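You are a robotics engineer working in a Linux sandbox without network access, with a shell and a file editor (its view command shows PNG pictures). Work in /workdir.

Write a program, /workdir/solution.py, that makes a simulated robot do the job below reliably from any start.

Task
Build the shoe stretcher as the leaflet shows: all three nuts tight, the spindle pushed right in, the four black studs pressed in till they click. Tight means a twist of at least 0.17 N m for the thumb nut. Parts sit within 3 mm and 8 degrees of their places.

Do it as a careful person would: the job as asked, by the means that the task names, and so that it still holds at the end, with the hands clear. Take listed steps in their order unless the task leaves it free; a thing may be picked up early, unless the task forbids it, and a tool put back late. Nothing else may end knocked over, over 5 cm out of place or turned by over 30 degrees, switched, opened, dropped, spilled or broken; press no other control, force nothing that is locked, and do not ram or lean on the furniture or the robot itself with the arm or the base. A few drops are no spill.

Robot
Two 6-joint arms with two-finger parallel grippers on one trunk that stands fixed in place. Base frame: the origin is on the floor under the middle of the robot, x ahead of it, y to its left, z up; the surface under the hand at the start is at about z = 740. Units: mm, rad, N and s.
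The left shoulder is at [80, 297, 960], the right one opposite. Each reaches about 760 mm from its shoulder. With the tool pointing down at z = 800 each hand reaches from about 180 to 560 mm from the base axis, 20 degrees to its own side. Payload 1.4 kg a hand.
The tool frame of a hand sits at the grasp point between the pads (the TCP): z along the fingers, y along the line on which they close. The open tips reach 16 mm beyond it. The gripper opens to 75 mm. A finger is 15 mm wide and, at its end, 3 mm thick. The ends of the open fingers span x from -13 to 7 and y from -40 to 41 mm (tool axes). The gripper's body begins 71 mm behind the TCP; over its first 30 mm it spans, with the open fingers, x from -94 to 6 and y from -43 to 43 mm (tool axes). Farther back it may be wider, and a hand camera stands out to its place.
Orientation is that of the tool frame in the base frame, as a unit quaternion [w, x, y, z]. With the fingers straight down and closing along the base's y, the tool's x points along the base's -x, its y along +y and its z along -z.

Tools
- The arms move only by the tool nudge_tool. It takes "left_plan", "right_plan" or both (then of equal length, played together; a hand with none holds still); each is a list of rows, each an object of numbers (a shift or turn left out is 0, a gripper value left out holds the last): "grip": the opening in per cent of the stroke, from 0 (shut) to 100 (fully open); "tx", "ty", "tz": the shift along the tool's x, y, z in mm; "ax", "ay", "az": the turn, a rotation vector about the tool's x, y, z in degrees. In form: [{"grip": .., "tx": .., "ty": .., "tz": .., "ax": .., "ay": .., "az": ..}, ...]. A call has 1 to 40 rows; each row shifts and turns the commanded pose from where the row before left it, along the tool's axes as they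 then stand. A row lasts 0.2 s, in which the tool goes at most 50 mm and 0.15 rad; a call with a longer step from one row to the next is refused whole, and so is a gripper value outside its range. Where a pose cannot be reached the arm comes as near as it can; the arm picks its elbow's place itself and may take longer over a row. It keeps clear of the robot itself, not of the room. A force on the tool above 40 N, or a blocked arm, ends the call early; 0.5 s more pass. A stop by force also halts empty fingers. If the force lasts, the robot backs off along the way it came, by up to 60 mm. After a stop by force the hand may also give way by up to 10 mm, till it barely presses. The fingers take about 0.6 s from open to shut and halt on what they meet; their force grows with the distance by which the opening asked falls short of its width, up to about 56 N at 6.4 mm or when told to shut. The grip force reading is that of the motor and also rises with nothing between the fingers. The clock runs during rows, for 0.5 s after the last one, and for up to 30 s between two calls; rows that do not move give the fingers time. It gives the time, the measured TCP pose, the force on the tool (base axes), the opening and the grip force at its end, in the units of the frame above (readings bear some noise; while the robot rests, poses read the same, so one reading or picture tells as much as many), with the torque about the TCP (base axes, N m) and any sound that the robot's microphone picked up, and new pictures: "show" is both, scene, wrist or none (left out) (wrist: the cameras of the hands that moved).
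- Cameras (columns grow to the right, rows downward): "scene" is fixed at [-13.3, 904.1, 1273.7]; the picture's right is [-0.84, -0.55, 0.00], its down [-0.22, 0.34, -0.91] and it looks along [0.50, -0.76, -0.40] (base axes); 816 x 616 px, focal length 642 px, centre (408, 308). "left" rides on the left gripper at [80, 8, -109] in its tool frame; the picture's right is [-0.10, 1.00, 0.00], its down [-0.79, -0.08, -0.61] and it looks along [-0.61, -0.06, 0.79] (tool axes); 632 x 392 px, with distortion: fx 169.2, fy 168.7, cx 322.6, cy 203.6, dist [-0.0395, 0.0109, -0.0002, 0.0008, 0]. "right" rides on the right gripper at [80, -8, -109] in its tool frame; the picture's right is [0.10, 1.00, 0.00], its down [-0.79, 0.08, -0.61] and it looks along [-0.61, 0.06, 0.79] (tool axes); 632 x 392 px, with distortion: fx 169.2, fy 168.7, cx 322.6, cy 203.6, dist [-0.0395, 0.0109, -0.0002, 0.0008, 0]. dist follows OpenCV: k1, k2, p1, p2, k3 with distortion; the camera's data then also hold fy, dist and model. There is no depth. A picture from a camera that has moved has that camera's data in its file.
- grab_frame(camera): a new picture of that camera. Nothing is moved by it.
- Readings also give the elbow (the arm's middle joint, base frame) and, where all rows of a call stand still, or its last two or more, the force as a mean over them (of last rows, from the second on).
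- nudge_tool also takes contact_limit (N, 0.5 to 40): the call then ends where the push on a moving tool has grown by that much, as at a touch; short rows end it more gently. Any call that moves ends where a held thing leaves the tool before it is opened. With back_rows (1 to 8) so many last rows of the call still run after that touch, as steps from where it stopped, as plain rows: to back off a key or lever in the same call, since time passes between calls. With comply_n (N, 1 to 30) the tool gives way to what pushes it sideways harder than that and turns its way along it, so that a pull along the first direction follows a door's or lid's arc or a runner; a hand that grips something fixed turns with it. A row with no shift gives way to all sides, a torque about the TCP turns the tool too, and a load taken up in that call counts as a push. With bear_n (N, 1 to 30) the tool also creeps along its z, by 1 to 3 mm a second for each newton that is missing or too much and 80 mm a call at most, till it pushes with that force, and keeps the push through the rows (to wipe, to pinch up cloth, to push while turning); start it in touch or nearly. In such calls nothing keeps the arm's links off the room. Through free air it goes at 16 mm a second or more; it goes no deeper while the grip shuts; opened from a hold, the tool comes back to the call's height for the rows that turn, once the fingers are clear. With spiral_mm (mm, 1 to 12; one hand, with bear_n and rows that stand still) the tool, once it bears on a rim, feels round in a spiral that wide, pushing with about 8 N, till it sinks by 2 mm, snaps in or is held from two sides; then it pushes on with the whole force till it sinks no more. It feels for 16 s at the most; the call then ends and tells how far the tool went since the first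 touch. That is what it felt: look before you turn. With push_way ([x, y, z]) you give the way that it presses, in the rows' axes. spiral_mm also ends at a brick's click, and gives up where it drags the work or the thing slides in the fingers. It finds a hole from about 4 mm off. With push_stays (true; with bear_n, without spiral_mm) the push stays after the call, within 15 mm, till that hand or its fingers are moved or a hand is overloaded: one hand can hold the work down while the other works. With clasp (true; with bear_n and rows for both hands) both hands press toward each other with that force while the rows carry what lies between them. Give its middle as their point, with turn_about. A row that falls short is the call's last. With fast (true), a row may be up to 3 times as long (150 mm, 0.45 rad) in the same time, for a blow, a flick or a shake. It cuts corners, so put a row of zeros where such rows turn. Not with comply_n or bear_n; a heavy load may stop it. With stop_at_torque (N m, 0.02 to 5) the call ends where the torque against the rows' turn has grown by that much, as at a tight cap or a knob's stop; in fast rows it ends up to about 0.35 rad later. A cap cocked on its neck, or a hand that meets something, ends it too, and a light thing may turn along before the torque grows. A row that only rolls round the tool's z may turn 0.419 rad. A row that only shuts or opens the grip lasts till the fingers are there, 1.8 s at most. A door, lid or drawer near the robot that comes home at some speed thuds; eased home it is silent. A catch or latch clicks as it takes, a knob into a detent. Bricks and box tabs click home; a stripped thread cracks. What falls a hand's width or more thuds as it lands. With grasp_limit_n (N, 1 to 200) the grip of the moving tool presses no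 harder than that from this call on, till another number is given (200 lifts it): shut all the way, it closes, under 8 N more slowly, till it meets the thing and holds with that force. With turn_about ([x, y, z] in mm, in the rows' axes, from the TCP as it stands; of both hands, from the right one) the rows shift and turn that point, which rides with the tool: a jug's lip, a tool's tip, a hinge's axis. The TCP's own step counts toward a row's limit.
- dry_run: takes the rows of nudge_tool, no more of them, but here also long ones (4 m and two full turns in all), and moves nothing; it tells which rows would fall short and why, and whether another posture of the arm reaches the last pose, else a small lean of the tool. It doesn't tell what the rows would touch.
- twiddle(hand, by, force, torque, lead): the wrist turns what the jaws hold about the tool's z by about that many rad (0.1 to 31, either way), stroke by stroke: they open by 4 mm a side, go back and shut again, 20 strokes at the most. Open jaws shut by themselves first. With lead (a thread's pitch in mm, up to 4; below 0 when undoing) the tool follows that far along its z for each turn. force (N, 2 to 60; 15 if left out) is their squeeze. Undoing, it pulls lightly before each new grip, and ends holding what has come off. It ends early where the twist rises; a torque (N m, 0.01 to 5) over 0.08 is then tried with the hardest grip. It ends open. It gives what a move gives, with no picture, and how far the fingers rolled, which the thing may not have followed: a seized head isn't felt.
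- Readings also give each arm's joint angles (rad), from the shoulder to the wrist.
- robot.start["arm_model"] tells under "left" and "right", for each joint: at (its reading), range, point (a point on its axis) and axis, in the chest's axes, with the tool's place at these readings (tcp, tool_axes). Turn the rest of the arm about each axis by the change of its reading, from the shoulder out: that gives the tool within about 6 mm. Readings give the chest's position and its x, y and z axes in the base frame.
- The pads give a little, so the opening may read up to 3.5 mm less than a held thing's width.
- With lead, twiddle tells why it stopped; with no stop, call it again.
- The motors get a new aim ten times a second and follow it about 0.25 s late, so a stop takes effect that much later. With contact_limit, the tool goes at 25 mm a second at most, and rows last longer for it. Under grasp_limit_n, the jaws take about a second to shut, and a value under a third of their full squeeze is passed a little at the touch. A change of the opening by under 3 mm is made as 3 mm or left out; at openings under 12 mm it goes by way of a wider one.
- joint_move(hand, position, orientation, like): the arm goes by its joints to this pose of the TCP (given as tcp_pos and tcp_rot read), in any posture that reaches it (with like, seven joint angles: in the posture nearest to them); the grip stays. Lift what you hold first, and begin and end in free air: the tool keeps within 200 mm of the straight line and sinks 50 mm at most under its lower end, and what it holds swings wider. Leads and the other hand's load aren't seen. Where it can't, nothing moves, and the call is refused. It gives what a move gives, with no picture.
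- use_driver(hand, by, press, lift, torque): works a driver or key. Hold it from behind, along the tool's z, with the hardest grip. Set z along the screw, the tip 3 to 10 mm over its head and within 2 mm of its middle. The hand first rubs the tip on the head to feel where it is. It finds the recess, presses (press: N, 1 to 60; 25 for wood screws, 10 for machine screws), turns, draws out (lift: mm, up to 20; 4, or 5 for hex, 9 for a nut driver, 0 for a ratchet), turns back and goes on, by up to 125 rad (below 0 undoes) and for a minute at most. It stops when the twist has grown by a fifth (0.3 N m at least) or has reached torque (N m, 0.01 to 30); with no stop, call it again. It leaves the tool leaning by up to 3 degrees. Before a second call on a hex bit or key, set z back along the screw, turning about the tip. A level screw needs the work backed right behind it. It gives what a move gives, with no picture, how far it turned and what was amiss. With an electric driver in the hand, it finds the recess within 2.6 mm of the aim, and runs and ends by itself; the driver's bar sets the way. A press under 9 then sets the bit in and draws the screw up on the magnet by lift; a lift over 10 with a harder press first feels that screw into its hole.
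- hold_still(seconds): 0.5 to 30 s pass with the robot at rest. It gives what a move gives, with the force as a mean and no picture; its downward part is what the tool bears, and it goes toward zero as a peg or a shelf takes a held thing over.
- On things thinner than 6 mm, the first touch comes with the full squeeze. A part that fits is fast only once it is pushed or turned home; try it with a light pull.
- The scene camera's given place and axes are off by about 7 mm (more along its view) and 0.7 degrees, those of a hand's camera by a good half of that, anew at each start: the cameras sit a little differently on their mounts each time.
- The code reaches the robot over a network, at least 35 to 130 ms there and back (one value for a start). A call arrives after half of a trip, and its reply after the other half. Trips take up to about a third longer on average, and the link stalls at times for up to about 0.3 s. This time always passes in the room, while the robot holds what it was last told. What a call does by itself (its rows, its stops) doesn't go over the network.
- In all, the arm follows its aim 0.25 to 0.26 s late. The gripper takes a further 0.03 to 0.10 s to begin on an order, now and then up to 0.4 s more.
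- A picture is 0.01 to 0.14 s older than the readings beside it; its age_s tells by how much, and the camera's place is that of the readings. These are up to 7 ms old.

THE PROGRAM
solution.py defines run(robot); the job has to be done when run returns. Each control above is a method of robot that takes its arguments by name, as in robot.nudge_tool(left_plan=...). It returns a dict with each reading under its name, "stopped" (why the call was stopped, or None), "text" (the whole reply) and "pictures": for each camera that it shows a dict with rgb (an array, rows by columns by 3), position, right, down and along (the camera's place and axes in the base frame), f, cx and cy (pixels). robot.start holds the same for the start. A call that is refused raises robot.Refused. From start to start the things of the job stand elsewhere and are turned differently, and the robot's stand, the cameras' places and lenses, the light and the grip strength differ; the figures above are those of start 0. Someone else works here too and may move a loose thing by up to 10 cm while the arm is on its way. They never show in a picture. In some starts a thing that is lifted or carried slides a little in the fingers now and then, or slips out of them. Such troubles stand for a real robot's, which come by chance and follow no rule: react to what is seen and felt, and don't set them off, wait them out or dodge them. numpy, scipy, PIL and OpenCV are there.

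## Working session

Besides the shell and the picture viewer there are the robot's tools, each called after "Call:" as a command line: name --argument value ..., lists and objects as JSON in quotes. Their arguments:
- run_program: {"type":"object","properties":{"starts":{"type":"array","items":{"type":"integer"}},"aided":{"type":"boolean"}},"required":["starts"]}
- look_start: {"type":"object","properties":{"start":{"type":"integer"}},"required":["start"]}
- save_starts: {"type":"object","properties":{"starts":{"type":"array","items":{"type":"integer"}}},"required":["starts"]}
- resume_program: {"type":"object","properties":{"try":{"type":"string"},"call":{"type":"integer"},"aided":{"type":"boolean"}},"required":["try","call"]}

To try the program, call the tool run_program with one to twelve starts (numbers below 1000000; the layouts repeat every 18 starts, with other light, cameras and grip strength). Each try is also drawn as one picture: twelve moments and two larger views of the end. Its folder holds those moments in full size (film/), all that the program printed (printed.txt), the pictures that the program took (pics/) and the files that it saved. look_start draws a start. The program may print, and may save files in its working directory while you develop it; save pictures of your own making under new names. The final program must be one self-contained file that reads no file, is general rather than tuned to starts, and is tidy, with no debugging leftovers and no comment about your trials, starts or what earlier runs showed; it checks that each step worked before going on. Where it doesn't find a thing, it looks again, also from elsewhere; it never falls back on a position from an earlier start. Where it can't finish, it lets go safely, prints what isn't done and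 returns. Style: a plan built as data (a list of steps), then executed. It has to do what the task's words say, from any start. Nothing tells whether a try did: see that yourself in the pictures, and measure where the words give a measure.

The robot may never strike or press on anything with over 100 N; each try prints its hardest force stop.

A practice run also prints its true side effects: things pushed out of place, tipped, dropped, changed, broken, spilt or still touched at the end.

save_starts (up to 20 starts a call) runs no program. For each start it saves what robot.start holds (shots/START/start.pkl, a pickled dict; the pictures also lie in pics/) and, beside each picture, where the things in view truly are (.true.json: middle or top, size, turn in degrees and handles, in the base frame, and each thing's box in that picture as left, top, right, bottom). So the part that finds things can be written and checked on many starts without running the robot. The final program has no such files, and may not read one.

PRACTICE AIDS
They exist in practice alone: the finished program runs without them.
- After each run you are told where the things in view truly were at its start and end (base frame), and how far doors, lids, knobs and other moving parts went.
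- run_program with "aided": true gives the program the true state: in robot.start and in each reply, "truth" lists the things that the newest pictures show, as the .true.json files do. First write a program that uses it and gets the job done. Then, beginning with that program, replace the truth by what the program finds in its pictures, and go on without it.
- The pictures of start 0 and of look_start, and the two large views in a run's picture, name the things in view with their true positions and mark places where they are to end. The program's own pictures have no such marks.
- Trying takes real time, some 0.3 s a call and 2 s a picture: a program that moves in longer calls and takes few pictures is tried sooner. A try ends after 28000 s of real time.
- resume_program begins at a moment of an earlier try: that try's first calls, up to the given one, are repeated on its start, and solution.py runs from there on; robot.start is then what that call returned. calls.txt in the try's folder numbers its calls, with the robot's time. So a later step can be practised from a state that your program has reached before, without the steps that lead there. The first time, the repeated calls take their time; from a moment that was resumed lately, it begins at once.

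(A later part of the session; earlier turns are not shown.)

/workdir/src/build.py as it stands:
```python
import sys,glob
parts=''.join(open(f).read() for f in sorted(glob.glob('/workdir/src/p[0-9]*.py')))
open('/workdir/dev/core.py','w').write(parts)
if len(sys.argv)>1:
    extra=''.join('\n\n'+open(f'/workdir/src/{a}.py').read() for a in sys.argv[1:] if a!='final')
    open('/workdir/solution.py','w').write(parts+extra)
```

```bash
cd /workdir; cat src/p2_arm.py src/p3_see.py
```

```text
# ---------------------------------------------------------------- arm geometry

SIDES = {"left": 1, "right": -1}
JOINT_LOW = np.array([-2.58, -1.53, 0.42, -1.53, -1.53, -2.05])
JOINT_HIGH = np.array([2.58, 2.05, 3.05, 1.53, 1.53, 2.05])
UPPER_ARM, FOREARM, WRIST = 264.0, (245.0, 60.0), 74.0
FLANGE = np.array([-44.0, 0.0, -166.3])
DOWN = spin(Y, 180)


def arm_base(side):
    return np.array([60.0, 300.0 * side, 960.0])


def arm_chain(side, q):
    """The frames of the six joints, then that of the tool."""
    links = ((arm_base(side), Z * q[0]), (X * 20, Y * q[1]), (Z * UPPER_ARM, Y * (q[2] - np.pi / 2)),
             ((FOREARM[0], 0, FOREARM[1]), Y * (q[3] - np.pi / 2)), (-Z * WRIST, X * q[4]), ((0, 0, 0), Z * q[5]),
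             (FLANGE, Y * np.pi))
    return list(itertools.accumulate((pose(*link) for link in links), np.matmul))


def arm_joints(side, T):
    """The joint angles for one tool pose or a stack of them; beyond reach the elbow reads below its limit."""
    M = T[..., :3, :3] @ DOWN[:3, :3]
    wrist = T[..., :3, 3] - M @ FLANGE - arm_base(side)
    yaw = np.arctan2(wrist[..., 1], wrist[..., 0])
    c, s = np.cos(yaw)[..., None], np.sin(yaw)[..., None]
    out, across = c * M[..., 0, :] + s * M[..., 1, :], c * M[..., 1, :] - s * M[..., 0, :]
    pitch = np.arctan2(out[..., 2], M[..., 2, 2])
    r = np.hypot(wrist[..., 0], wrist[..., 1]) - 20 + WRIST * np.sin(pitch)
    z = wrist[..., 2] + WRIST * np.cos(pitch)
    forearm = np.hypot(*FOREARM)
    bend = np.arccos(np.clip((r * r + z * z - UPPER_ARM ** 2 - forearm ** 2) / (2 * UPPER_ARM * forearm), -1, 1))
    shoulder = np.arctan2(r, z) - np.arctan2(forearm * np.sin(bend), UPPER_ARM + forearm * np.cos(bend))
    elbow = bend + np.arctan2(FOREARM[1], FOREARM[0])
    return np.stack([yaw, shoulder, elbow, pitch - shoulder - elbow + np.pi,
                     np.arcsin(np.clip(-across[..., 2], -1, 1)), np.arctan2(across[..., 0], across[..., 1])], -1)


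def tool_pose(place, yaw=0.0, tilt=0.0, lean=0.0):
    """Fingers down with the camera behind them as seen along the yaw, then tilted forward and leant aside."""
    return pose(place, Z * yaw * DEG) @ spin(Y, -tilt) @ spin(X, lean) @ DOWN


# ---------------------------------------------------------------- pictures

def sample(image, pixels):
    pixels = pixels.astype(np.float32)
    return cv2.remap(image, pixels[..., 0], pixels[..., 1], cv2.INTER_LINEAR, borderMode=cv2.BORDER_REPLICATE)


def step_up(value, width):
    return 0.5 + 0.5 * np.tanh(value / width)


@dataclass
class Outline:
    """Edge points of a shape in a picture."""
    points: np.ndarray
    pixels: np.ndarray
    normals: np.ndarray
    rim: np.ndarray
    colour: np.ndarray
    weight: np.ndarray


class View:
    """A picture with the pose of its camera."""

    def __init__(self, picture):
        self.focal = np.array([picture["f"], picture.get("fy", picture["f"])])
        self.centre = np.array([picture["cx"], picture["cy"]]) - 0.5
        self.lens = np.array(picture.get("dist", [0] * 5), float)
        self.image = cv2.GaussianBlur(np.asarray(picture["rgb"], np.float32) + 20, (0, 0), 0.5)
        self.size = np.array(self.image.shape[1::-1])
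        axes = np.array([picture["right"], picture["down"], picture["along"]]).T
        self.pose = pose(picture["position"], Rotation.from_matrix(axes).as_matrix())
        self.colours, self.blurred = None, {}

    def pixels(self, seen):
        """Where points given in the camera's axes fall."""
        x = seen[..., :2] / np.maximum(seen[..., 2:], 1e-3)
        r2 = np.minimum((x * x).sum(-1, keepdims=True), 8)
        k1, k2, p1, p2 = self.lens[:4]
        skew = 2 * x[..., :1] * x[..., 1:] * [p1, p2] + (r2 + 2 * x * x) * [p2, p1]
        return (x * (1 + k1 * r2 + k2 * r2 * r2) + skew) * self.focal + self.centre

    def project(self, points):
        return self.pixels(carry(inverse(self.pose), points))

    def inside(self, pixels, margin=3):
        return (pixels > margin).all(-1) & (pixels < self.size - 1 - margin).all(-1)

    def ground(self, pixels, height=TABLE):
        """Where the pixels' rays meet a level plane; rays that miss it end far away."""
        matrix = np.array([[self.focal[0], 0, self.centre[0]], [0, self.focal[1], self.centre[1]], [0, 0, 1]])
        x = cv2.undistortPointsIter(np.asarray(pixels, float).reshape(-1, 1, 2), matrix, self.lens,
                                    None, None, (1, 20, 0)).reshape(-1, 2)
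        rays = np.c_[x, np.ones(len(x))] @ self.pose[:3, :3].T
        return self.pose[:3, 3] + rays * (height - self.pose[2, 3]) / np.minimum(rays[:, 2:], -1e-3)

    def sort_colours(self):
        """Rates every pixel for each material, by how it differs from the bare table."""
        light = np.log(self.image)
        grid = np.mgrid[10:self.size[0]:12, 10:self.size[1] // 2:8].reshape(2, -1).T
        spots = self.ground(grid)
        ahead = (spots[:, 0] > 200) & (spots[:, 0] < 750) & (np.abs(spots[:, 1]) < 550)
        tones = light[grid[:, 1], grid[:, 0]][ahead if ahead.sum() > 50 else slice(None)]
        warmth = tones[:, 0] - tones[:, 2]
        light = light - np.median(tones[np.abs(warmth - np.percentile(warmth, 30, method="nearest")) < 0.06], 0)
        warmth, level = light[..., 0] - light[..., 2], light.mean(2)
        warm, blue = step_up(warmth - 0.22, 0.1), step_up(-warmth - 0.3, 0.14)
        plain = (1 - warm) * (1 - blue)
        red = warm * step_up(light[..., 0] - 2 * light[..., 1] + light[..., 2] - 0.25, 0.12)
        maps = {BLUE: blue, WOOD: warm - red, BRASS: warm - red, BLACK: step_up(-level - 0.4, 0.2) * plain,
                RED: red, WHITE: step_up(level - 0.25, 0.1) * plain, STEEL: 1 - warm}
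        self.colours = np.stack([maps[c] for c in sorted(maps)], -1).astype(np.float32)

    def soft_colours(self, blur):
        if blur not in self.blurred:
            self.blurred[blur] = cv2.GaussianBlur(self.colours, (0, 0), blur)
        return self.blurred[blur]

    def outline(self, shape, T, screens=(), spacing=1.5):
        """The shape's edge points that no screen, a (shape, pose) pair, hides."""
        eye = self.pose[:3, 3]
        i, rim = shape.visible(carry(inverse(T), eye))
        M = inverse(self.pose) @ T
        seen = carry(M, shape.points[i])
        pixels = self.pixels(seen)
        along = (self.pixels(seen + 0.2 * shape.tangents[i] @ M[:3, :3].T) - pixels) / 0.2
        normals = unit(along[:, ::-1] * [1, -1])
        outward = shape.face_b[i] + shape.face_a[i] * (shape.colour[i] != HOLE)[:, None]
        normals *= np.sign(((self.pixels(seen + 0.2 * outward @ M[:3, :3].T) - pixels) * normals).sum(1))[:, None]
        weight = shape.lengths[i] * norm(along) / spacing
        keep = (seen[:, 2] > 15) & self.inside(pixels) & (i * 0.618034 % 1 < weight)
        points, middle = carry(T, shape.points[i]), carry(T, shape.middle) - eye
        for screen, S in screens:
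            other = carry(S, screen.middle) - eye
            cone = screen.radius / norm(other) + shape.radius / norm(middle)
            if keep.any() and (cone > 0.9 or norm(unit(other) - unit(middle)) < 1.3 * cone):
                back = inverse(S)
                keep[keep] = ~screen.hides(carry(back, eye), carry(back, points[keep]))
        return Outline(points[keep], pixels[keep], normals[keep], rim[keep], shape.colour[i[keep]],
                       np.clip(weight[keep], 1, 2))

    def edges(self, outline, reach):
        """For each outline point, how far off the picture's nearest edge is and how strong it is."""
        steps = np.arange(-reach - 1, reach + 1.01, 0.5)
        lines = outline.pixels[:, None] + steps[:, None] * outline.normals[:, None]
        aside = outline.normals[:, None, ::-1] * [0.7, -0.7]
        profile = sum(sample(self.image, lines + k * aside) for k in (-1, 0, 1))
        change = (profile[:, 2:] - profile[:, :-2]) / profile.mean(1, keepdims=True)
        level = change.mean(2, keepdims=True)
        slope = np.sqrt(level[..., 0] ** 2 + 1.5 * ((change - level) ** 2).sum(2))
        inner, steps = slope[:, 1:-1], steps[2:-2]
        peaks = (inner >= slope[:, 2:]) & (inner > slope[:, :-2])
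        best = np.argmax(peaks * np.sqrt(inner) * np.exp(-0.5 * (steps / (0.8 * reach)) ** 2), axis=1)
        rows = np.arange(len(best))
        a, b, c = (slope[rows, best + k] for k in range(3))
        offset = steps[best] + 0.25 * (a - c) / np.minimum(a - 2 * b + c, -1e-6)
        return np.clip(offset, -reach, reach), b * peaks.any(1)

    def evidence(self, outline, reach, T):
        """Normal equations for the small move, in the axes of T, that lays the outline on the edges."""
        if len(outline.points) < 6:
            return np.zeros((6, 6)), np.zeros(6)
        offset, strength = self.edges(outline, reach)
        seen = carry(inverse(self.pose), outline.points)
        axes = (inverse(self.pose) @ T)[:3, :3].T
        slide = ((self.pixels(seen + 0.01 * axes[:, None]) - outline.pixels) * outline.normals).sum(2).T / 0.01
        rows = np.c_[np.cross(carry(inverse(T), outline.points), slide), slide]
        weight = outline.weight * np.clip((strength - 0.03) / 0.12, 0, 1) / (1 + (offset / max(reach / 3, 0.5)) ** 2) ** 2
        weight *= np.where(outline.colour == STEEL, 1.2, 2.0) * min(1, 4 / np.sqrt(len(weight)))
        return rows.T @ (rows * weight[:, None]), rows.T @ (weight * offset)

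    def agreement(self, outline):
        """From 0 to 1: how well edges and colours bear the outline out."""
        if outline.rim.sum() < 6:
            return 0.0
        offset, strength = self.edges(outline, 2)
        hit = np.clip((strength - 0.03) / 0.05, 0, 1) * np.exp(-0.5 * (offset / 0.55) ** 2)
        return float(np.average(hit, weights=outline.weight * np.where(outline.rim, 1, 0.5)))

    def search(self, outline, T, doubt, rounds=6, tries=250):
        """The pose near T that best fits the colours; doubt is a covariance of moves in the axes of T."""
        use = outline.rim & ((outline.colour != STEEL) | (outline.colour[outline.rim] == STEEL).all())
        if use.sum() < 6:
            return T
        points, normals, colour = carry(inverse(T), outline.points[use]), outline.normals[use], outline.colour[use]
        root, M = np.linalg.cholesky(doubt + 1e-10 * np.eye(6)), inverse(self.pose) @ T
        first = np.clip(np.sqrt(np.diag(doubt)[3:].max()) * self.focal[0] / norm(M[:3, 3]), 1, 6)
        mean, width, dice = np.zeros(6), np.ones(6), np.random.default_rng(0)
        for k in range(rounds):
            blur = max(1, round(first * 0.65 ** k))
            draws = mean + dice.normal(size=(tries, 6)) * width
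            moves = draws @ root.T
            moved = points @ Rotation.from_rotvec(moves[:, :3]).as_matrix().transpose(0, 2, 1) + moves[:, None, 3:]
            pixels, colours = self.pixels(carry(M, moved)), self.soft_colours(blur)
            spots = [np.clip(np.rint(pixels + s * blur * normals).astype(int), 0, self.size - 1) for s in (-1.2, 1.2)]
            within, without = (colours[p[..., 1], p[..., 0], colour] for p in spots)
            score = (within - without).mean(1) - 0.003 * (draws ** 2).sum(1)
            best = draws[np.argsort(-score)[:tries // 15]]
            mean, width = best.mean(0), 1.1 * best.std(0) + 0.1 * width
        return T @ nudge(root @ mean)

    def refine(self, shape, T, doubt, screens=(), reaches=(3, 2, 1.5)):
        """The pose near T that best fits the edges."""
        moved = np.zeros(6)
        for reach in reaches:
            H, g = self.evidence(self.outline(shape, T, screens), reach, T)
            step = np.linalg.solve(np.eye(6) + doubt @ H, doubt @ (g + H @ moved)) - moved
            T, moved = T @ nudge(step), moved + step
        return T
```

```bash
cd /workdir; cat src/p4_world.py src/p5_hand.py
```

```text
# ---------------------------------------------------------------- what is known

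def on_table(T, degrees, mm):
    """The covariance, in the axes of T, of sliding and turning on a level surface."""
    M = np.kron(np.eye(2), T[:3, :3].T)
    return M @ scatter((0.02, 0.02, degrees), (mm, mm, 0.03)) @ M.T


class Thing:
    """A part or fixture. Its holder is a hand, the frame or, on the table, None."""

    def __init__(self, world, kind, T, doubt):
        self.world, self.kind, self.shape = world, kind, SHAPES[kind]
        self.slot = world.reserve(6)
        self.place(T, doubt)

    def place(self, T, doubt, holder=None):
        self.holder, self.local = holder, inverse(holder.pose()) @ T if holder else T
        self.world.doubt[self.slot, :] = self.world.doubt[:, self.slot] = 0
        self.unsettle(doubt)

    def unsettle(self, doubt):
        self.world.doubt[self.slot, self.slot] += doubt

    def pose(self):
        return self.holder.pose() @ self.local if self.holder else self.local

    def sway(self):
        """How the thing moves with each unknown of the world."""
        J = self.holder.sway() if self.holder else np.zeros((6, len(self.world.doubt)))
        J[:, self.slot] += twist_map(self.pose())
        return J

    def play(self, degrees, mm):
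        """The covariance of the ways in which it may have been moved."""
        if isinstance(self.holder, Arm):
            return scatter(degrees, mm / 2)
        return scatter(degrees / 4, mm / 4) if self.holder else on_table(self.pose(), degrees, mm)


class Arm:
    """An arm's readings, and the calibration that turns them into the true pose of its tool."""

    SPREAD = np.r_[[1.2 * DEG] * 5, 2.5 * DEG, [2.0] * 3, [0.25 * DEG] * 3, [1.0] * 3, np.array([0.1, 0.3, 0.4]) * DEG]
    SAG_JOINTS, SAG = (1, 3, 4), np.array([0.06, 0.45, 0.85]) * DEG
    SLACK = scatter(0.13, 0.45)

    def __init__(self, world, name):
        self.world, self.name, self.side = world, name, SIDES[name]
        self.slot, self.slack = world.reserve(len(self.SPREAD)), world.reserve(6)
        world.doubt[self.slot, self.slot] = np.diag(self.SPREAD ** 2)
        world.doubt[self.slack, self.slack] = self.SLACK
        self.reading, self.opening, self.mount, self.known = None, 75.0, None, None

    def read(self, reply):
        w, x, y, z = reply[f"{self.name}_tcp_rot"]
        reading = pose(reply[f"{self.name}_tcp_pos"], Rotation.from_quat([x, y, z, w]).as_matrix())
        if self.reading is not None:
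            mm, degrees = gap_between(self.reading, reading)
            keep, world = np.exp(-0.15 * np.sqrt(mm + 3 * degrees)), self.world
            world.errors[self.slack] *= keep
            world.doubt[self.slack, :] *= keep
            world.doubt[:, self.slack] *= keep
            world.doubt[self.slack, self.slack] += (1 - keep ** 2) * self.SLACK
        self.reading, self.opening, self.known = reading, reply[f"{self.name}_gripper_width"], None
        self.force = np.array(reply[f"{self.name}_force"], float)
        self.torque = np.array(reply[f"{self.name}_ft_torque"], float)

    def _terms(self, q):
        """The stand's pose, the joints' errors, the tool's offset and the levers of the hand's weight."""
        errors, frames = self.world.errors[self.slot], arm_chain(self.side, q)
        tilt = np.r_[self.world.errors[self.world.tilt], 0]
        stand = shift(*errors[6:9]) @ spin(tilt, 1 / DEG, arm_base(0))
        weight = carry(frames[5], -70 * Z)
        levers = np.array([np.cross(Z, weight - frames[j][:3, 3]) @ frames[j][:3, int(j < 4)] / 100
                           for j in self.SAG_JOINTS])
        offsets = errors[:6].copy()
        offsets[list(self.SAG_JOINTS)] += levers * (self.SAG + errors[15:])
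        return stand, offsets, nudge(errors[9:15] + self.world.errors[self.slack]), levers

    def pose(self):
        if self.known is None:
            q = arm_joints(self.side, self.reading)
            stand, offsets, tool, levers = self._terms(q)
            frames = [stand @ F for F in arm_chain(self.side, q + offsets)]
            T, J = frames[6] @ tool, np.zeros((6, len(self.world.doubt)))
            joints = np.array([twist_map(F)[:, axis] for F, axis in zip(frames, (2, 1, 1, 1, 0, 2))]).T
            J[:, self.world.tilt] = twist_map(pose(arm_base(0)))[:, :2]
            J[:, self.slot] = np.c_[joints, np.eye(6)[:, 3:], twist_map(T), joints[:, self.SAG_JOINTS] * levers]
            J[:, self.slack] = twist_map(T)
            self.known = T, J
        return self.known[0]

    def sway(self):
        self.pose()
        return self.known[1].copy()

    def reading_for(self, T):
        """What the arm reads when its tool truly is at T."""
        stand, offsets, tool, _ = self._terms(arm_joints(self.side, T))
        return arm_chain(self.side, arm_joints(self.side, inverse(stand) @ T @ inverse(tool)) - offsets)[6]

    def bodies(self, T=None):
        T = self.pose() if T is None else T
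        return [(FINGERS[s], T @ shift(y=s * self.opening / 2)) for s in FINGERS] + [(PALM, T)]

    def find_mount(self, picture):
        """Where the camera sits on the hand, from the outline of the open fingers."""
        view = View(picture)
        view.pose = inverse(self.reading) @ view.pose
        level = np.log(view.image).mean(2)
        view.colours = np.dstack([level < np.median(level[330:380, 300:350]) + 0.45] * HOLE).astype(np.float32)
        *fingers, palm = self.bodies(np.eye(4))
        both = Shape([(carry(T, corners), BLACK) for shape, T in fingers for corners in shape.corners], crease=179)
        lever = twist_map(view.pose)
        doubt = lever @ scatter(0.25, 3.5) @ lever.T
        T = view.search(view.outline(both, np.eye(4), [palm]), np.eye(4), doubt)
        self.mount = inverse(view.refine(both, T, doubt, [palm], (3, 2, 1.5, 1.5))) @ view.pose


class World:
    """A Kalman filter over the errors of both arms and the poses of all things."""

    MATCH = 0.5

    def __init__(self, room=200):
        self.errors, self.doubt, self.used = np.zeros(room), np.zeros((room, room)), 0
        self.tilt = self.reserve(2)
        self.doubt[self.tilt, self.tilt] = np.eye(2) * DEG ** 2
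        self.arms, self.things = [], []

    def reserve(self, count):
        self.used += count
        return slice(self.used - count, self.used)

    def screens(self, but=None):
        return [body for arm in self.arms for body in arm.bodies()] + \
            [(thing.shape, thing.pose()) for thing in self.things if thing is not but]

    def view(self, arm, picture):
        view = View(picture)
        view.pose = arm.pose() @ arm.mount
        view.sort_colours()
        return view

    def track(self, arm, view, thing, wide=True):
        """Fits a thing to a picture and learns from it. True: seen; False: not there; None: out of sight."""
        T, screens, shape = thing.pose(), self.screens(thing), thing.shape
        outline = view.outline(shape, T, screens)
        if outline.rim.sum() < 12:
            return None
        J = twist_map(inverse(T)) @ (thing.sway() - arm.sway())
        best, pixel = (0, T, 0), norm(T[:3, 3] - view.pose[:3, 3]) / view.focal[0]
        tries = [(0, False), (0, True)] + [(thing.play(size, size), True) for size in (3, 10) if wide]
        for play, search in tries:
            doubt = 2 * J @ self.doubt @ J.T + play + scatter(0.15, 0.2)
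            found = view.refine(shape, view.search(outline, T, doubt) if search else T, doubt, screens)
            score = view.agreement(view.outline(shape, found, screens))
            if score > best[0] + 0.03:
                best = (score, found, play)
            if score > self.MATCH + 0.2:
                break
        thing.score, found, play = best
        if thing.score < self.MATCH:
            return False
        H, g = view.evidence(view.outline(shape, found, screens), 1.5, found)
        soften = np.linalg.inv(np.eye(6) + H @ scatter(0.2 * pixel / shape.radius / DEG, 0.1 * pixel))
        H, g = soften @ H, soften @ (g + H @ move_of(inverse(T) @ found))
        thing.unsettle(play)
        expected = J @ self.doubt @ J.T
        gain = np.linalg.inv(np.eye(6) + H @ expected)
        if (gain @ g) @ expected @ (gain @ g) > 30:
            thing.unsettle(thing.play(3, 3))
            gain = np.linalg.inv(np.eye(6) + H @ J @ self.doubt @ J.T)
        reach = self.doubt @ J.T
        self.doubt -= reach @ gain @ H @ reach.T
        self.doubt = (self.doubt + self.doubt.T) / 2
        self.correct(reach @ gain @ g)
        view.pose = arm.pose() @ arm.mount
        return True

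    def correct(self, change):
        self.errors += change
        for thing in self.things:
            thing.local = thing.local @ nudge(change[thing.slot])
        for arm in self.arms:
            arm.known = None


# ---------------------------------------------------------------- moving

class Hand(Arm):
    """Moves one arm. Goals are true poses; the aim is the commanded pose, in the arm's own reckoning."""

    def __init__(self, world, name, robot):
        super().__init__(world, name)
        self.robot, self.load = robot, None
        self.read(robot.start)
        self.aim = self.reading
        self.find_mount(robot.start["pictures"][name])

    def call(self, control, **options):
        reply = getattr(self.robot, control)(**options)
        for arm in self.world.arms:
            arm.read(reply)
        self.text, self.stopped = reply["text"], reply["stopped"]
        self.picture = (reply.get("pictures") or {}).get(self.name)
        self.short = "out of reach" in self.text
        if self.stopped or self.short:
            self.aim = self.reading
        if self.load and ("left the tool" in self.text):
            raise Trouble(f"the {self.load.kind} slipped out")

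    def rows(self, aims, pace):
        """Rows that lead through the aims, each with the aim at which it ends."""
        here = self.aim
        for aim in aims:
            mm, degrees = gap_between(here, aim)
            count, start = max(1, int(np.ceil(max(mm / pace, degrees / min(8, pace / 2)) - 1e-6))), here
            for k in range(1, count + 1):
                there = blend(start, aim, k / count)
                move = move_of(inverse(here) @ there) / np.repeat([DEG, 1], 3)
                yield dict(zip(("ax", "ay", "az", "tx", "ty", "tz"), move.tolist())), there
                here = there

    def go(self, goals, pace=35, grip=None, look=False, **options):
        """Goes through true poses at so many mm a row. False if it was stopped on the way."""
        return self.drive([self.reading_for(T) for T in goals], pace, grip, look, **options)

    def drive(self, aims, pace=35, grip=None, look=False, **options):
        steps = list(self.rows(aims, pace))
        if grip is not None:
            steps[0][0]["grip"] = float(np.clip(grip / 0.75, 0, 100))
        for first in range(0, len(steps), 40):
            part = steps[first:first + 40]
            if look and first + 40 >= len(steps):
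                options["show"] = "wrist"
            self.aim = part[-1][1]
            self.call("nudge_tool", **{f"{self.name}_plan": [row for row, _ in part]}, **options)
            if self.stopped or self.short:
                return False
        return True

    def sweep(self, A, B):
        """Poses from A to B along which the joints turn evenly and the height changes evenly."""
        qa, qb = arm_joints(self.side, A), arm_joints(self.side, B)
        count = int(np.abs(qb - qa).max() / 0.12) + 1
        path = []
        for share in np.arange(1, count) / count:
            T = arm_chain(self.side, qa + (qb - qa) * share)[6]
            T[2, 3] = A[2, 3] + (B[2, 3] - A[2, 3]) * share
            path.append(T)
        return path + [B]

    def travel(self, goal, height, **options):
        here = self.pose()
        A, B = (shift(z=max(0, height - T[2, 3])) @ T for T in (here, goal))
        return self.go([A, *self.sweep(A, B), goal], **options)

    def grip(self, width, look=False, **options):
        self.drive([self.aim], grip=width, look=look, **options)

    def look(self, *wanted):
        """Updates the things near the camera; tells which of the wanted ones are where they should be."""
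        world = self.world
        picture = self.picture or self.robot.grab_frame(camera=self.name)["pictures"][self.name]
        self.view, self.picture = world.view(self, picture), None
        eye = self.view.pose[:3, 3]
        near = [t for t in world.things if t not in wanted and norm(t.pose()[:3, 3] - eye) < 400
                and self.view.inside(self.view.project(t.pose()[:3, 3]))]
        near.sort(key=lambda t: norm(t.pose()[:3, 3] - eye) / t.shape.radius)
        for thing in near[:6]:
            world.track(self, self.view, thing, wide=False)
        for thing in wanted:
            thing.unsettle(thing.play(0.3, 0.5))
        return [world.track(self, self.view, thing) for thing in wanted]
```

```bash
cd /workdir; cat src/lab.py src/lab2.py; cat build.py; cat w/layouts.txt | head -60
```

```text
import pickle, time, os
np.set_printoptions(precision=2,suppress=True,linewidth=200)
NAMES={'stretcher frame':'frame','heel block':'heel','wedge':'wedge','brass bearing':'bearing','link plate':'link','thumb nut':'nut','pressure stud':'stud','spindle board':'board','plug block':'rack','spindle':'spindle','left toe block':'left toe','right toe block':'right toe'}
def truepose(t):
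    k=NAMES[t['name']]; x,y,z=t['centre']
    return flat(x,y,t['yaw'],764. if k=='spindle' else t['foot_top_z'][0])
def drawview(view,objs,sc=2,screens=()):
    im=cv2.resize(np.clip(view.image[...,::-1]-20,0,255).astype(np.uint8),None,fx=sc,fy=sc,interpolation=cv2.INTER_CUBIC)
    for k,(sh,T) in enumerate(objs):
        o=view.outline(sh,T,[b for j,b in enumerate(objs) if j!=k]+list(screens),spacing=2.5)
        for (u,v),r in zip((o.pixels+.5)*sc-.5,o.rim): cv2.circle(im,(int(u*16),int(v*16)),10,(0,255,0) if r else (255,0,255),-1,cv2.LINE_AA,4)
    return im
class Tap:
    def __init__(s,robot): s.robot=robot; s.start=robot.start; s.Refused=robot.Refused; s.n=0; s.truth=list(robot.start.get('truth',[])); s.log=[('start',{},robot.start)]; s.last=robot.start
    def __getattr__(s,name):
        def f(**k):
            r=getattr(s.robot,name)(**k); s.n+=1; s.log.append((name,k,r)); s.last=r
            if r.get('truth'): s.truth=r['truth']
            ex=[l for l in r['text'].split('\n') if l.strip() and not any(l.startswith(k) for k in ['t:','left_','right_','chest','left joints allow','right joints allow'])]
            if ex and name!='grab_frame': print('   #%d'%s.n,name,' | '.join(ex))
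            return r
        return f
    def save(s): pickle.dump(s.log,open('log.pkl','wb'))
_look=Hand.look
def look(self,*wanted):
    t0=time.process_time()
    for t in self.world.things: t.score=None
    out=_look(self,*wanted); w=self.world
    print('   look#%d'%self.robot.n,self.name[0],[t.kind for t in wanted],out,' '.join(f'{t.kind}:{t.score:.2f}' for t in w.things if t.score is not None),'%.2fs'%(time.process_time()-t0))
    os.makedirs('v',exist_ok=True)
    if not getattr(self.robot,'replay',0): cv2.imwrite('v/%03d.jpg'%self.robot.n,drawview(self.view,[(t.shape,t.pose()) for t in w.things],2,[b for a in w.arms for b in a.bodies()])[:560],[1,88])
    return out
Hand.look=look
def seed(world,truth):
    for t in truth:
        k=NAMES.get(t['name'])
        if k and not any(u.kind==k and norm(u.pose()[:2,3]-t['centre'][:2])<12 for u in world.things):
            T=truepose(t); d=on_table(T,.6,1.)
            if k in('spindle','link','stud'): d=d+scatter(.3,.3)
            world.things.append(Thing(world,k,T,d))
def setup(robot):
    w=World(); L,R=Hand(w,'left',robot),Hand(w,'right',robot); w.arms=[L,R]; L.picture=R.picture=None; seed(w,robot.truth); return w,L,R
def show(T): return f'{T[:3,3]} rot {turn_of(T)/DEG}'
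SEAT={'left toe':shift(80,22,4),'right toe':shift(80,-22,4),'bearing':shift(27,0,4),'wedge':shift(71.5,0,4),'heel':shift(-92.1,0,4),'link':shift(27,0,35)}
def get(w,kind,i=0): return [t for t in w.things if t.kind==kind][i]
def state(h,tag,t=None,goal=None):
    s=f'#{h.robot.n} {tag} F{h.force} M{h.torque} w{h.opening} aim-read{h.aim[:3,3]-h.reading[:3,3]}'
    if t is not None: s+=f' off(rot,pos) {move_of(inverse(goal)@t.pose())/np.repeat([DEG,1],3)}'
    print(s)
def sync(h):
    h.call('joint_move',hand=h.name,position=h.reading[:3,3].tolist(),orientation=np.roll(Rotation.from_matrix(h.reading[:3,:3]).as_quat(),1).tolist()); 
def pick(h,t,G,opening,lift=40):
    h.travel(shift(z=45)@t.pose()@G,860,grip=opening,look=True); h.look(t)
    h.go([shift(z=8)@t.pose()@G],pace=15); h.go([t.pose()@G],pace=4); state(h,'at grasp',h,t.pose()@G)
    h.grip(0); state(h,'gripped')
    T=t.pose(); t.place(T,scatter(2,1.5),h); h.load=t
    h.go([shift(z=lift)@h.pose()],pace=15,look=True); h.look(t); state(h,'lifted'); print('  in hand',move_of(G@t.local)/np.repeat([DEG,1],3))
def aimat(h,t,T): return T@inverse(t.local)
def release(h,t,holder,opening,up=50):
    T=t.pose(); h.load=None; t.place(T,scatter(.7,.7),holder); h.grip(opening); h.aim=h.aim
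    if holder: holder.unsettle(holder.play(1,1))
    h.go([shift(z=up)@h.pose()],pace=12,look=True); h.look(*([holder] if holder else []),t)
def hover(h,t,f,goal,n=2):
    for k in range(n):
        h.go([aimat(h,t,f.pose()@goal)],pace=4,look=True); h.look(f,t); state(h,'hover',t,f.pose()@goal)
def way(h): return (h.pose()[:3,:3].T@-Z).tolist()
def press(h,n,rows=3,look=True,**k):
    h.call('nudge_tool',**{h.name+'_plan':[{'tz':0.}]*rows},bear_n=n,push_way=way(h),show='wrist' if look else 'none',**k); h.aim=h.reading
start 0
    stretcher frame [473.0, 122.0, 766.0] [216.0, 61.0, 51.0] -100.0 0 [740.0, 791.0]
    left toe block [648.0, -169.0, 758.0] [132.0, 41.0, 37.0] -105.0 0 [740.0, 777.0]
    right toe block [549.0, -120.0, 758.0] [132.0, 41.0, 37.0] -106.0 0 [740.0, 777.0]
    brass bearing [715.0, 503.0, 755.0] [22.0, 20.0, 30.0] -21.0 0 [740.0, 770.0]
    wedge [409.0, 319.0, 760.0] [27.0, 24.0, 40.0] 163.0 0 [740.0, 780.0]
    heel block [481.0, 387.0, 757.0] [36.0, 50.0, 34.0] -124.0 0 [740.0, 774.0]
    link plate [592.0, 283.0, 760.0] [24.0, 64.0, 4.0] -3.0 0 [758.0, 762.0]
    spindle [658.0, 359.0, 764.0] [240.0, 26.0, 26.0] -93.0 9 [749.0, 779.0]
    pressure stud [334.0, -91.0, 758.0] [16.0, 16.0, 20.0] -90.0 0 [748.0, 768.0]
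    pressure stud [334.0, -127.0, 758.0] [16.0, 16.0, 20.0] -90.0 0 [748.0, 768.0]
    pressure stud [334.0, -163.0, 758.0] [16.0, 16.0, 20.0] -90.0 0 [748.0, 768.0]
    pressure stud [333.0, -199.0, 758.0] [16.0, 16.0, 20.0] -90.0 0 [748.0, 768.0]
    thumb nut [424.0, -143.0, 747.0] [23.0, 23.0, 14.0] 97.0 0 [740.0, 754.0]
    thumb nut [421.0, -74.0, 747.0] [23.0, 23.0, 14.0] 131.0 0 [740.0, 754.0]
    thumb nut [477.0, -318.0, 747.0] [23.0, 23.0, 14.0] -124.0 0 [740.0, 754.0]
    black plug [362.0, -498.0, 746.0] [12.0, 12.0, 52.0] -90.0 90 [740.0, 752.0]
start 1
    stretcher frame [328.0, 138.0, 766.0] [216.0, 61.0, 51.0] -178.0 0 [740.0, 791.0]
    left toe block [563.0, -359.0, 758.0] [132.0, 41.0, 37.0] -82.0 0 [740.0, 777.0]
    right toe block [448.0, -304.0, 758.0] [132.0, 41.0, 37.0] -87.0 0 [740.0, 777.0]
    brass bearing [370.0, 43.0, 755.0] [22.0, 20.0, 30.0] -62.0 0 [740.0, 770.0]
    wedge [283.0, 206.0, 760.0] [27.0, 24.0, 40.0] 104.0 0 [740.0, 780.0]
    heel block [458.0, -39.0, 757.0] [36.0, 50.0, 34.0] -155.0 0 [740.0, 774.0]
    link plate [528.0, 137.0, 760.0] [24.0, 64.0, 4.0] 8.0 0 [758.0, 762.0]
    spindle [577.0, 224.0, 764.0] [240.0, 26.0, 26.0] -82.0 9 [749.0, 779.0]
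    pressure stud [237.0, -305.0, 758.0] [16.0, 16.0, 20.0] -85.0 0 [748.0, 768.0]
    pressure stud [241.0, -340.0, 758.0] [16.0, 16.0, 20.0] -85.0 0 [748.0, 768.0]
    pressure stud [244.0, -376.0, 758.0] [16.0, 16.0, 20.0] -85.0 0 [748.0, 768.0]
    pressure stud [247.0, -412.0, 758.0] [16.0, 16.0, 20.0] -85.0 0 [748.0, 768.0]
    thumb nut [348.0, -224.0, 747.0] [23.0, 23.0, 14.0] -131.0 0 [740.0, 754.0]
    thumb nut [278.0, -235.0, 747.0] [23.0, 23.0, 14.0] -63.0 0 [740.0, 754.0]
    thumb nut [380.0, -408.0, 747.0] [23.0, 23.0, 14.0] -80.0 0 [740.0, 754.0]
    plug block [242.0, -358.0, 747.0] [150.0, 40.0, 14.0] -85.0 0 [740.0, 754.0]
start 2
    stretcher frame [317.0, -83.0, 766.0] [216.0, 61.0, 51.0] -145.0 0 [740.0, 791.0]
    left toe block [466.0, -279.0, 758.0] [132.0, 41.0, 37.0] -94.0 0 [740.0, 777.0]
    right toe block [398.0, -293.0, 758.0] [132.0, 41.0, 37.0] -94.0 0 [740.0, 777.0]
    brass bearing [231.0, 43.0, 755.0] [22.0, 20.0, 30.0] -143.0 0 [740.0, 770.0]
    wedge [252.0, 250.0, 760.0] [27.0, 24.0, 40.0] 16.0 0 [740.0, 780.0]
    heel block [307.0, 354.0, 757.0] [36.0, 50.0, 34.0] -64.0 0 [740.0, 774.0]
    link plate [412.0, 89.0, 760.0] [24.0, 64.0, 4.0] 7.0 0 [758.0, 762.0]
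    spindle [463.0, 175.0, 764.0] [240.0, 26.0, 26.0] -83.0 9 [749.0, 779.0]
    pressure stud [199.0, -232.0, 758.0] [16.0, 16.0, 20.0] -66.0 0 [748.0, 768.0]
    pressure stud [214.0, -265.0, 758.0] [16.0, 16.0, 20.0] -66.0 0 [748.0, 768.0]
    pressure stud [228.0, -298.0, 758.0] [16.0, 16.0, 20.0] -66.0 0 [748.0, 768.0]
    pressure stud [243.0, -330.0, 758.0] [16.0, 16.0, 20.0] -66.0 0 [748.0, 768.0]
    thumb nut [329.0, -205.0, 747.0] [23.0, 23.0, 14.0] -92.0 0 [740.0, 754.0]
    thumb nut [337.0, -253.0, 747.0] [23.0, 23.0, 14.0] -27.0 0 [740.0, 754.0]
    thumb nut [332.0, -363.0, 747.0] [23.0, 23.0, 14.0] -6.0 0 [740.0, 754.0]
    plug block [221.0, -281.0, 747.0] [150.0, 40.0, 14.0] -66.0 0 [740.0, 754.0]
start 3
    stretcher frame [490.0, -87.0, 766.0] [216.0, 61.0, 51.0] 83.0 0 [740.0, 791.0]
    left toe block [539.0, -315.0, 758.0] [132.0, 41.0, 37.0] -98.0 0 [740.0, 777.0]
    right toe block [444.0, -319.0, 758.0] [132.0, 41.0, 37.0] -85.0 0 [740.0, 777.0]
    brass bearing [610.0, 103.0, 755.0] [22.0, 20.0, 30.0] -146.0 0 [740.0, 770.0]
    wedge [355.0, 139.0, 760.0] [27.0, 24.0, 40.0] 167.0 0 [740.0, 780.0]
    heel block [254.0, -126.0, 757.0] [36.0, 50.0, 34.0] -125.0 0 [740.0, 774.0]
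    link plate [511.0, 202.0, 760.0] [24.0, 64.0, 4.0] 8.0 0 [758.0, 762.0]
    spindle [560.0, 289.0, 764.0] [240.0, 26.0, 26.0] -82.0 9 [749.0, 779.0]cat: build.py: No such file or directory
```

```bash
cd /workdir; cat src/build.py; cat src/exp.py; cat dev/lay.py; python dev/lay.py; ls runs dev w
```

```text
import sys,glob
parts=''.join(open(f).read() for f in sorted(glob.glob('/workdir/src/p[0-9]*.py')))
open('/workdir/dev/core.py','w').write(parts)
if len(sys.argv)>1:
    extra=''.join('\n\n'+open(f'/workdir/src/{a}.py').read() for a in sys.argv[1:] if a!='final')
    open('/workdir/solution.py','w').write(parts+extra)
import re
def run(robot):
    w,L,R=setup(Tap(robot)); out=[]
    L.travel(tool_pose((150,560,960),70),900); R.travel(tool_pose((380,-250,900),0),900)
    def row(A,B): return dict(zip(("ax", "ay", "az", "tx", "ty", "tz"), (move_of(inverse(A)@B)/np.repeat([DEG,1],3)).tolist()))
    def probe(S,d,tag):
        P=[R.aim,blend(R.aim,S,.5),S]+[shift(*(np.array(d)*k))@S for k in range(1,39)]
        t=robot.dry_run(right_plan=[row(a,b) for a,b in zip(P,P[1:])])['text']
        m=re.search(r'\(row (\d+): ([^;]*);',t)
        if m: k=int(m[1]); out.append((tag,k,m[2],P[k],L.aim)); print(tag,k,m[2][-14:],P[k][:3,3],arm_joints(-1,P[k]))
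        else: print(tag,'free',t[:60])
    for y in (-300,-200,-100,0,100):
        for z in (765,830,900):
            for yaw,tilt in ((0,0),(90,0),(-60,0),(120,0),(20,25),(20,-30)):
                x0=min(330,60+np.sqrt(460**2-(y+300)**2))
                probe(tool_pose((x0,y,z),yaw,tilt),(-6,0,0),(y,z,yaw,tilt))
    for yl,tl in ((-45,0),(-90,0),(0,0),(-90,35),(-135,0)):
        R.travel(tool_pose((330,-250,900),0),900); L.travel(tool_pose((330,90,850),yl,tl),900)
        for yaw in (-45,0,45,90,135):
            for x in (343,300): probe(tool_pose((x,-190,860),yaw),(0,7,0),('arm',yl,tl,yaw,x))
    pickle.dump(out,open('probe.pkl','wb'))
from ba import *
from xlib import ok,down,Rz,Ry,Rx,DOWN,rad
import glob
def layout(s):
    out=[]
    for f in glob.glob(f'/workdir/shots/{s}/pics/*.true.json'):
        d=json.load(open(f)); d=d if isinstance(d,list) else d['things']
        for t in d:
            if not any(u['name']==t['name'] and np.linalg.norm(np.subtract(u['centre'],t['centre']))<5 for u in out): out.append(t)
    return out
if __name__=='__main__':
  for s in range(18):
    L=layout(s); line=[]
    for t in sorted(L,key=lambda t:KIND.get(t['name'],'z')):
        k=KIND.get(t['name'])
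        if k in(None,'stud','board','block'): continue
        x,y,z=t['centre']; best=None
        yaws={'nut':range(0,360,15),'bearing':(0,90,180,270),'heel':(0,90,180,270),'link':(90,270),'wedge':(0,180)}.get(k,(0,180))
        p=np.array([x,y,765.])
        if k=='spindle': p+=Rz(rad(t['yaw']))@[-90,0,0]
        for mis in (0,15,30,45,60,75):
          for tilt in (0,15,30,45,60):
            for h in SIDE:
                for a in yaws:
                  for m in (mis,-mis):
                    for sg in (1,-1):
                        if best is None and ok(h,p,down(t['yaw']+a+m,sg*tilt)) and ok(h,p+[0,0,50],down(t['yaw']+a+m,sg*tilt)): best=(h[0],sg*tilt,m)
        if k=='nut' and best[1:]==(0,0): continue
        line.append(f"{k}({x:.0f},{y:.0f},{t['yaw']:.0f})"+(best[0] if best and best[1:]==(0,0) else str(best).replace(' ','').replace("'",'')))
    print(s,' '.join(line))
0 bearing(715,503,-21)(l,60,15) frame(473,122,-100)l heel(481,387,-124)l link(592,283,-3)(l,0,15) spindle(658,359,-93)(l,60,-15) toeL(648,-169,-105)(r,-60,0) toeR(549,-120,-106)(r,15,0) wedge(409,319,163)l
1 bearing(370,43,-62)l frame(328,138,-178)l heel(458,-39,-155)l link(528,137,8)l spindle(577,224,-82)l toeL(563,-359,-82)r toeR(448,-304,-87)r wedge(283,206,104)l
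2 bearing(231,43,-143)l frame(317,-83,-145)l heel(307,354,-64)l link(412,89,7)l spindle(463,175,-83)l toeL(466,-279,-94)r toeR(398,-293,-94)r wedge(252,250,16)l
3 bearing(610,103,-146)(l,30,0) frame(490,-87,83)r heel(254,-126,-125)l link(511,202,8)l spindle(560,289,-82)l toeL(539,-315,-98)r toeR(444,-319,-85)r wedge(355,139,167)l
4 bearing(316,305,-38)l frame(455,-56,-8)r heel(419,398,160)l link(560,147,9)l spindle(608,235,-81)(l,0,15) toeL(612,-354,-127)(r,-15,0) toeR(500,-205,-104)r wedge(427,73,17)l
5 bearing(653,147,-141)(l,45,0) frame(557,-126,47)(r,15,0) heel(317,33,-33)l link(526,125,0)l spindle(586,204,-90)(l,0,-15) toeL(616,-358,-94)(r,60,15) toeR(498,-361,-107)r wedge(683,309,178)(l,45,0)
6 bearing(318,16,46)l frame(461,3,123)r heel(364,222,110)l link(502,293,8)l spindle(552,379,-82)l toeL(561,-212,-68)r toeR(426,-194,-77)r wedge(283,298,121)l
7 bearing(763,200,-20)(l,60,0) frame(461,-177,-177)r heel(561,-92,165)(r,30,0) link(496,68,9)l spindle(544,156,-81)l toeL(657,-302,-91)(r,-30,-30) toeR(565,-386,-87)r wedge(385,340,176)l
8 bearing(437,97,12)l frame(545,51,105)(l,30,0) heel(422,-10,87)l link(613,263,-25)(l,-15,0) nut(603,-128,72)(r,30,0) spindle(703,309,-115)(l,60,-30) toeL(721,-158,-66)(r,60,45) toeR(587,-254,-74)r wedge(484,262,172)l
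9 bearing(399,140,-179)l frame(550,-10,8)(l,30,0) heel(385,262,-131)l link(603,250,18)(l,-15,0) spindle(637,344,-72)(l,-30,15) toeL(624,-219,-113)(r,-15,0) toeR(527,-296,-80)r wedge(349,88,130)l
10 bearing(337,227,73)l frame(500,65,56)l heel(384,377,3)l link(506,250,-4)l spindle(572,325,-94)l toeL(578,-276,-90)r toeR(510,-284,-90)r wedge(331,77,8)l
11 bearing(489,132,-95)l frame(495,-68,2)(r,15,0) heel(664,142,64)(l,45,0) link(592,309,-3)(l,0,-15) spindle(658,385,-93)(l,60,-15) toeL(638,-241,-110)(r,-30,0) toeR(544,-229,-95)r wedge(450,329,128)l
12 bearing(343,121,-103)l frame(540,-91,117)r heel(402,191,-24)l link(577,171,-21)(r,60,0) spindle(663,223,-111)(l,60,-15) toeL(731,-337,-106)(r,60,-45) toeR(532,-331,-82)r wedge(336,-33,41)l
13 bearing(519,39,56)(l,15,0) frame(379,-18,-122)l heel(609,-132,64)(r,30,0) link(560,140,-3)l spindle(625,216,-93)(l,60,-15) toeL(636,-282,-82)(r,60,15) toeR(542,-281,-86)r wedge(691,176,61)(l,60,-30)
14 bearing(446,-41,40)l frame(339,54,114)l heel(440,-159,-147)r link(498,209,-15)l spindle(579,268,-105)(l,-15,0) toeL(659,-290,-61)(r,-45,0) toeR(484,-362,-73)r wedge(393,250,-128)l
15 bearing(522,131,155)l frame(243,-5,91)l heel(413,120,177)l link(504,271,-8)l spindle(576,340,-98)(l,-15,0) toeL(560,-98,-89)(r,-15,0) toeR(453,-248,-97)r wedge(363,43,-15)l
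16 bearing(305,73,-159)l frame(459,90,93)l heel(363,264,-7)l link(525,283,20)l spindle(556,379,-70)l toeL(602,-234,-75)(r,-15,15) toeR(512,-218,-94)r wedge(289,358,-129)l
17 bearing(299,217,163)l frame(427,1,24)l heel(275,129,161)l link(512,160,11)l spindle(556,250,-79)l toeL(607,-265,-107)(r,-15,0) toeR(491,-349,-91)r wedge(348,223,73)l
dev:
__pycache__
armerr.py
armerr2.py
ba.py
core.py
fitfinger.py
fitfinger2.py
fitparts.py
fitparts2.py
geo.py
kin0.py
lay.py
models.py
par.json
rect.py
t1.py
t2.py
view.py
xlib.py

runs:
002_start0
003_start2
004_start2
005_start17
006_start2
006_start5
007_start2
008_start2
009_start2
010_start2

w:
a.png
all0.png
all1.png
b.png
ba003.pkl
layouts.txt
leaf.png
v
```

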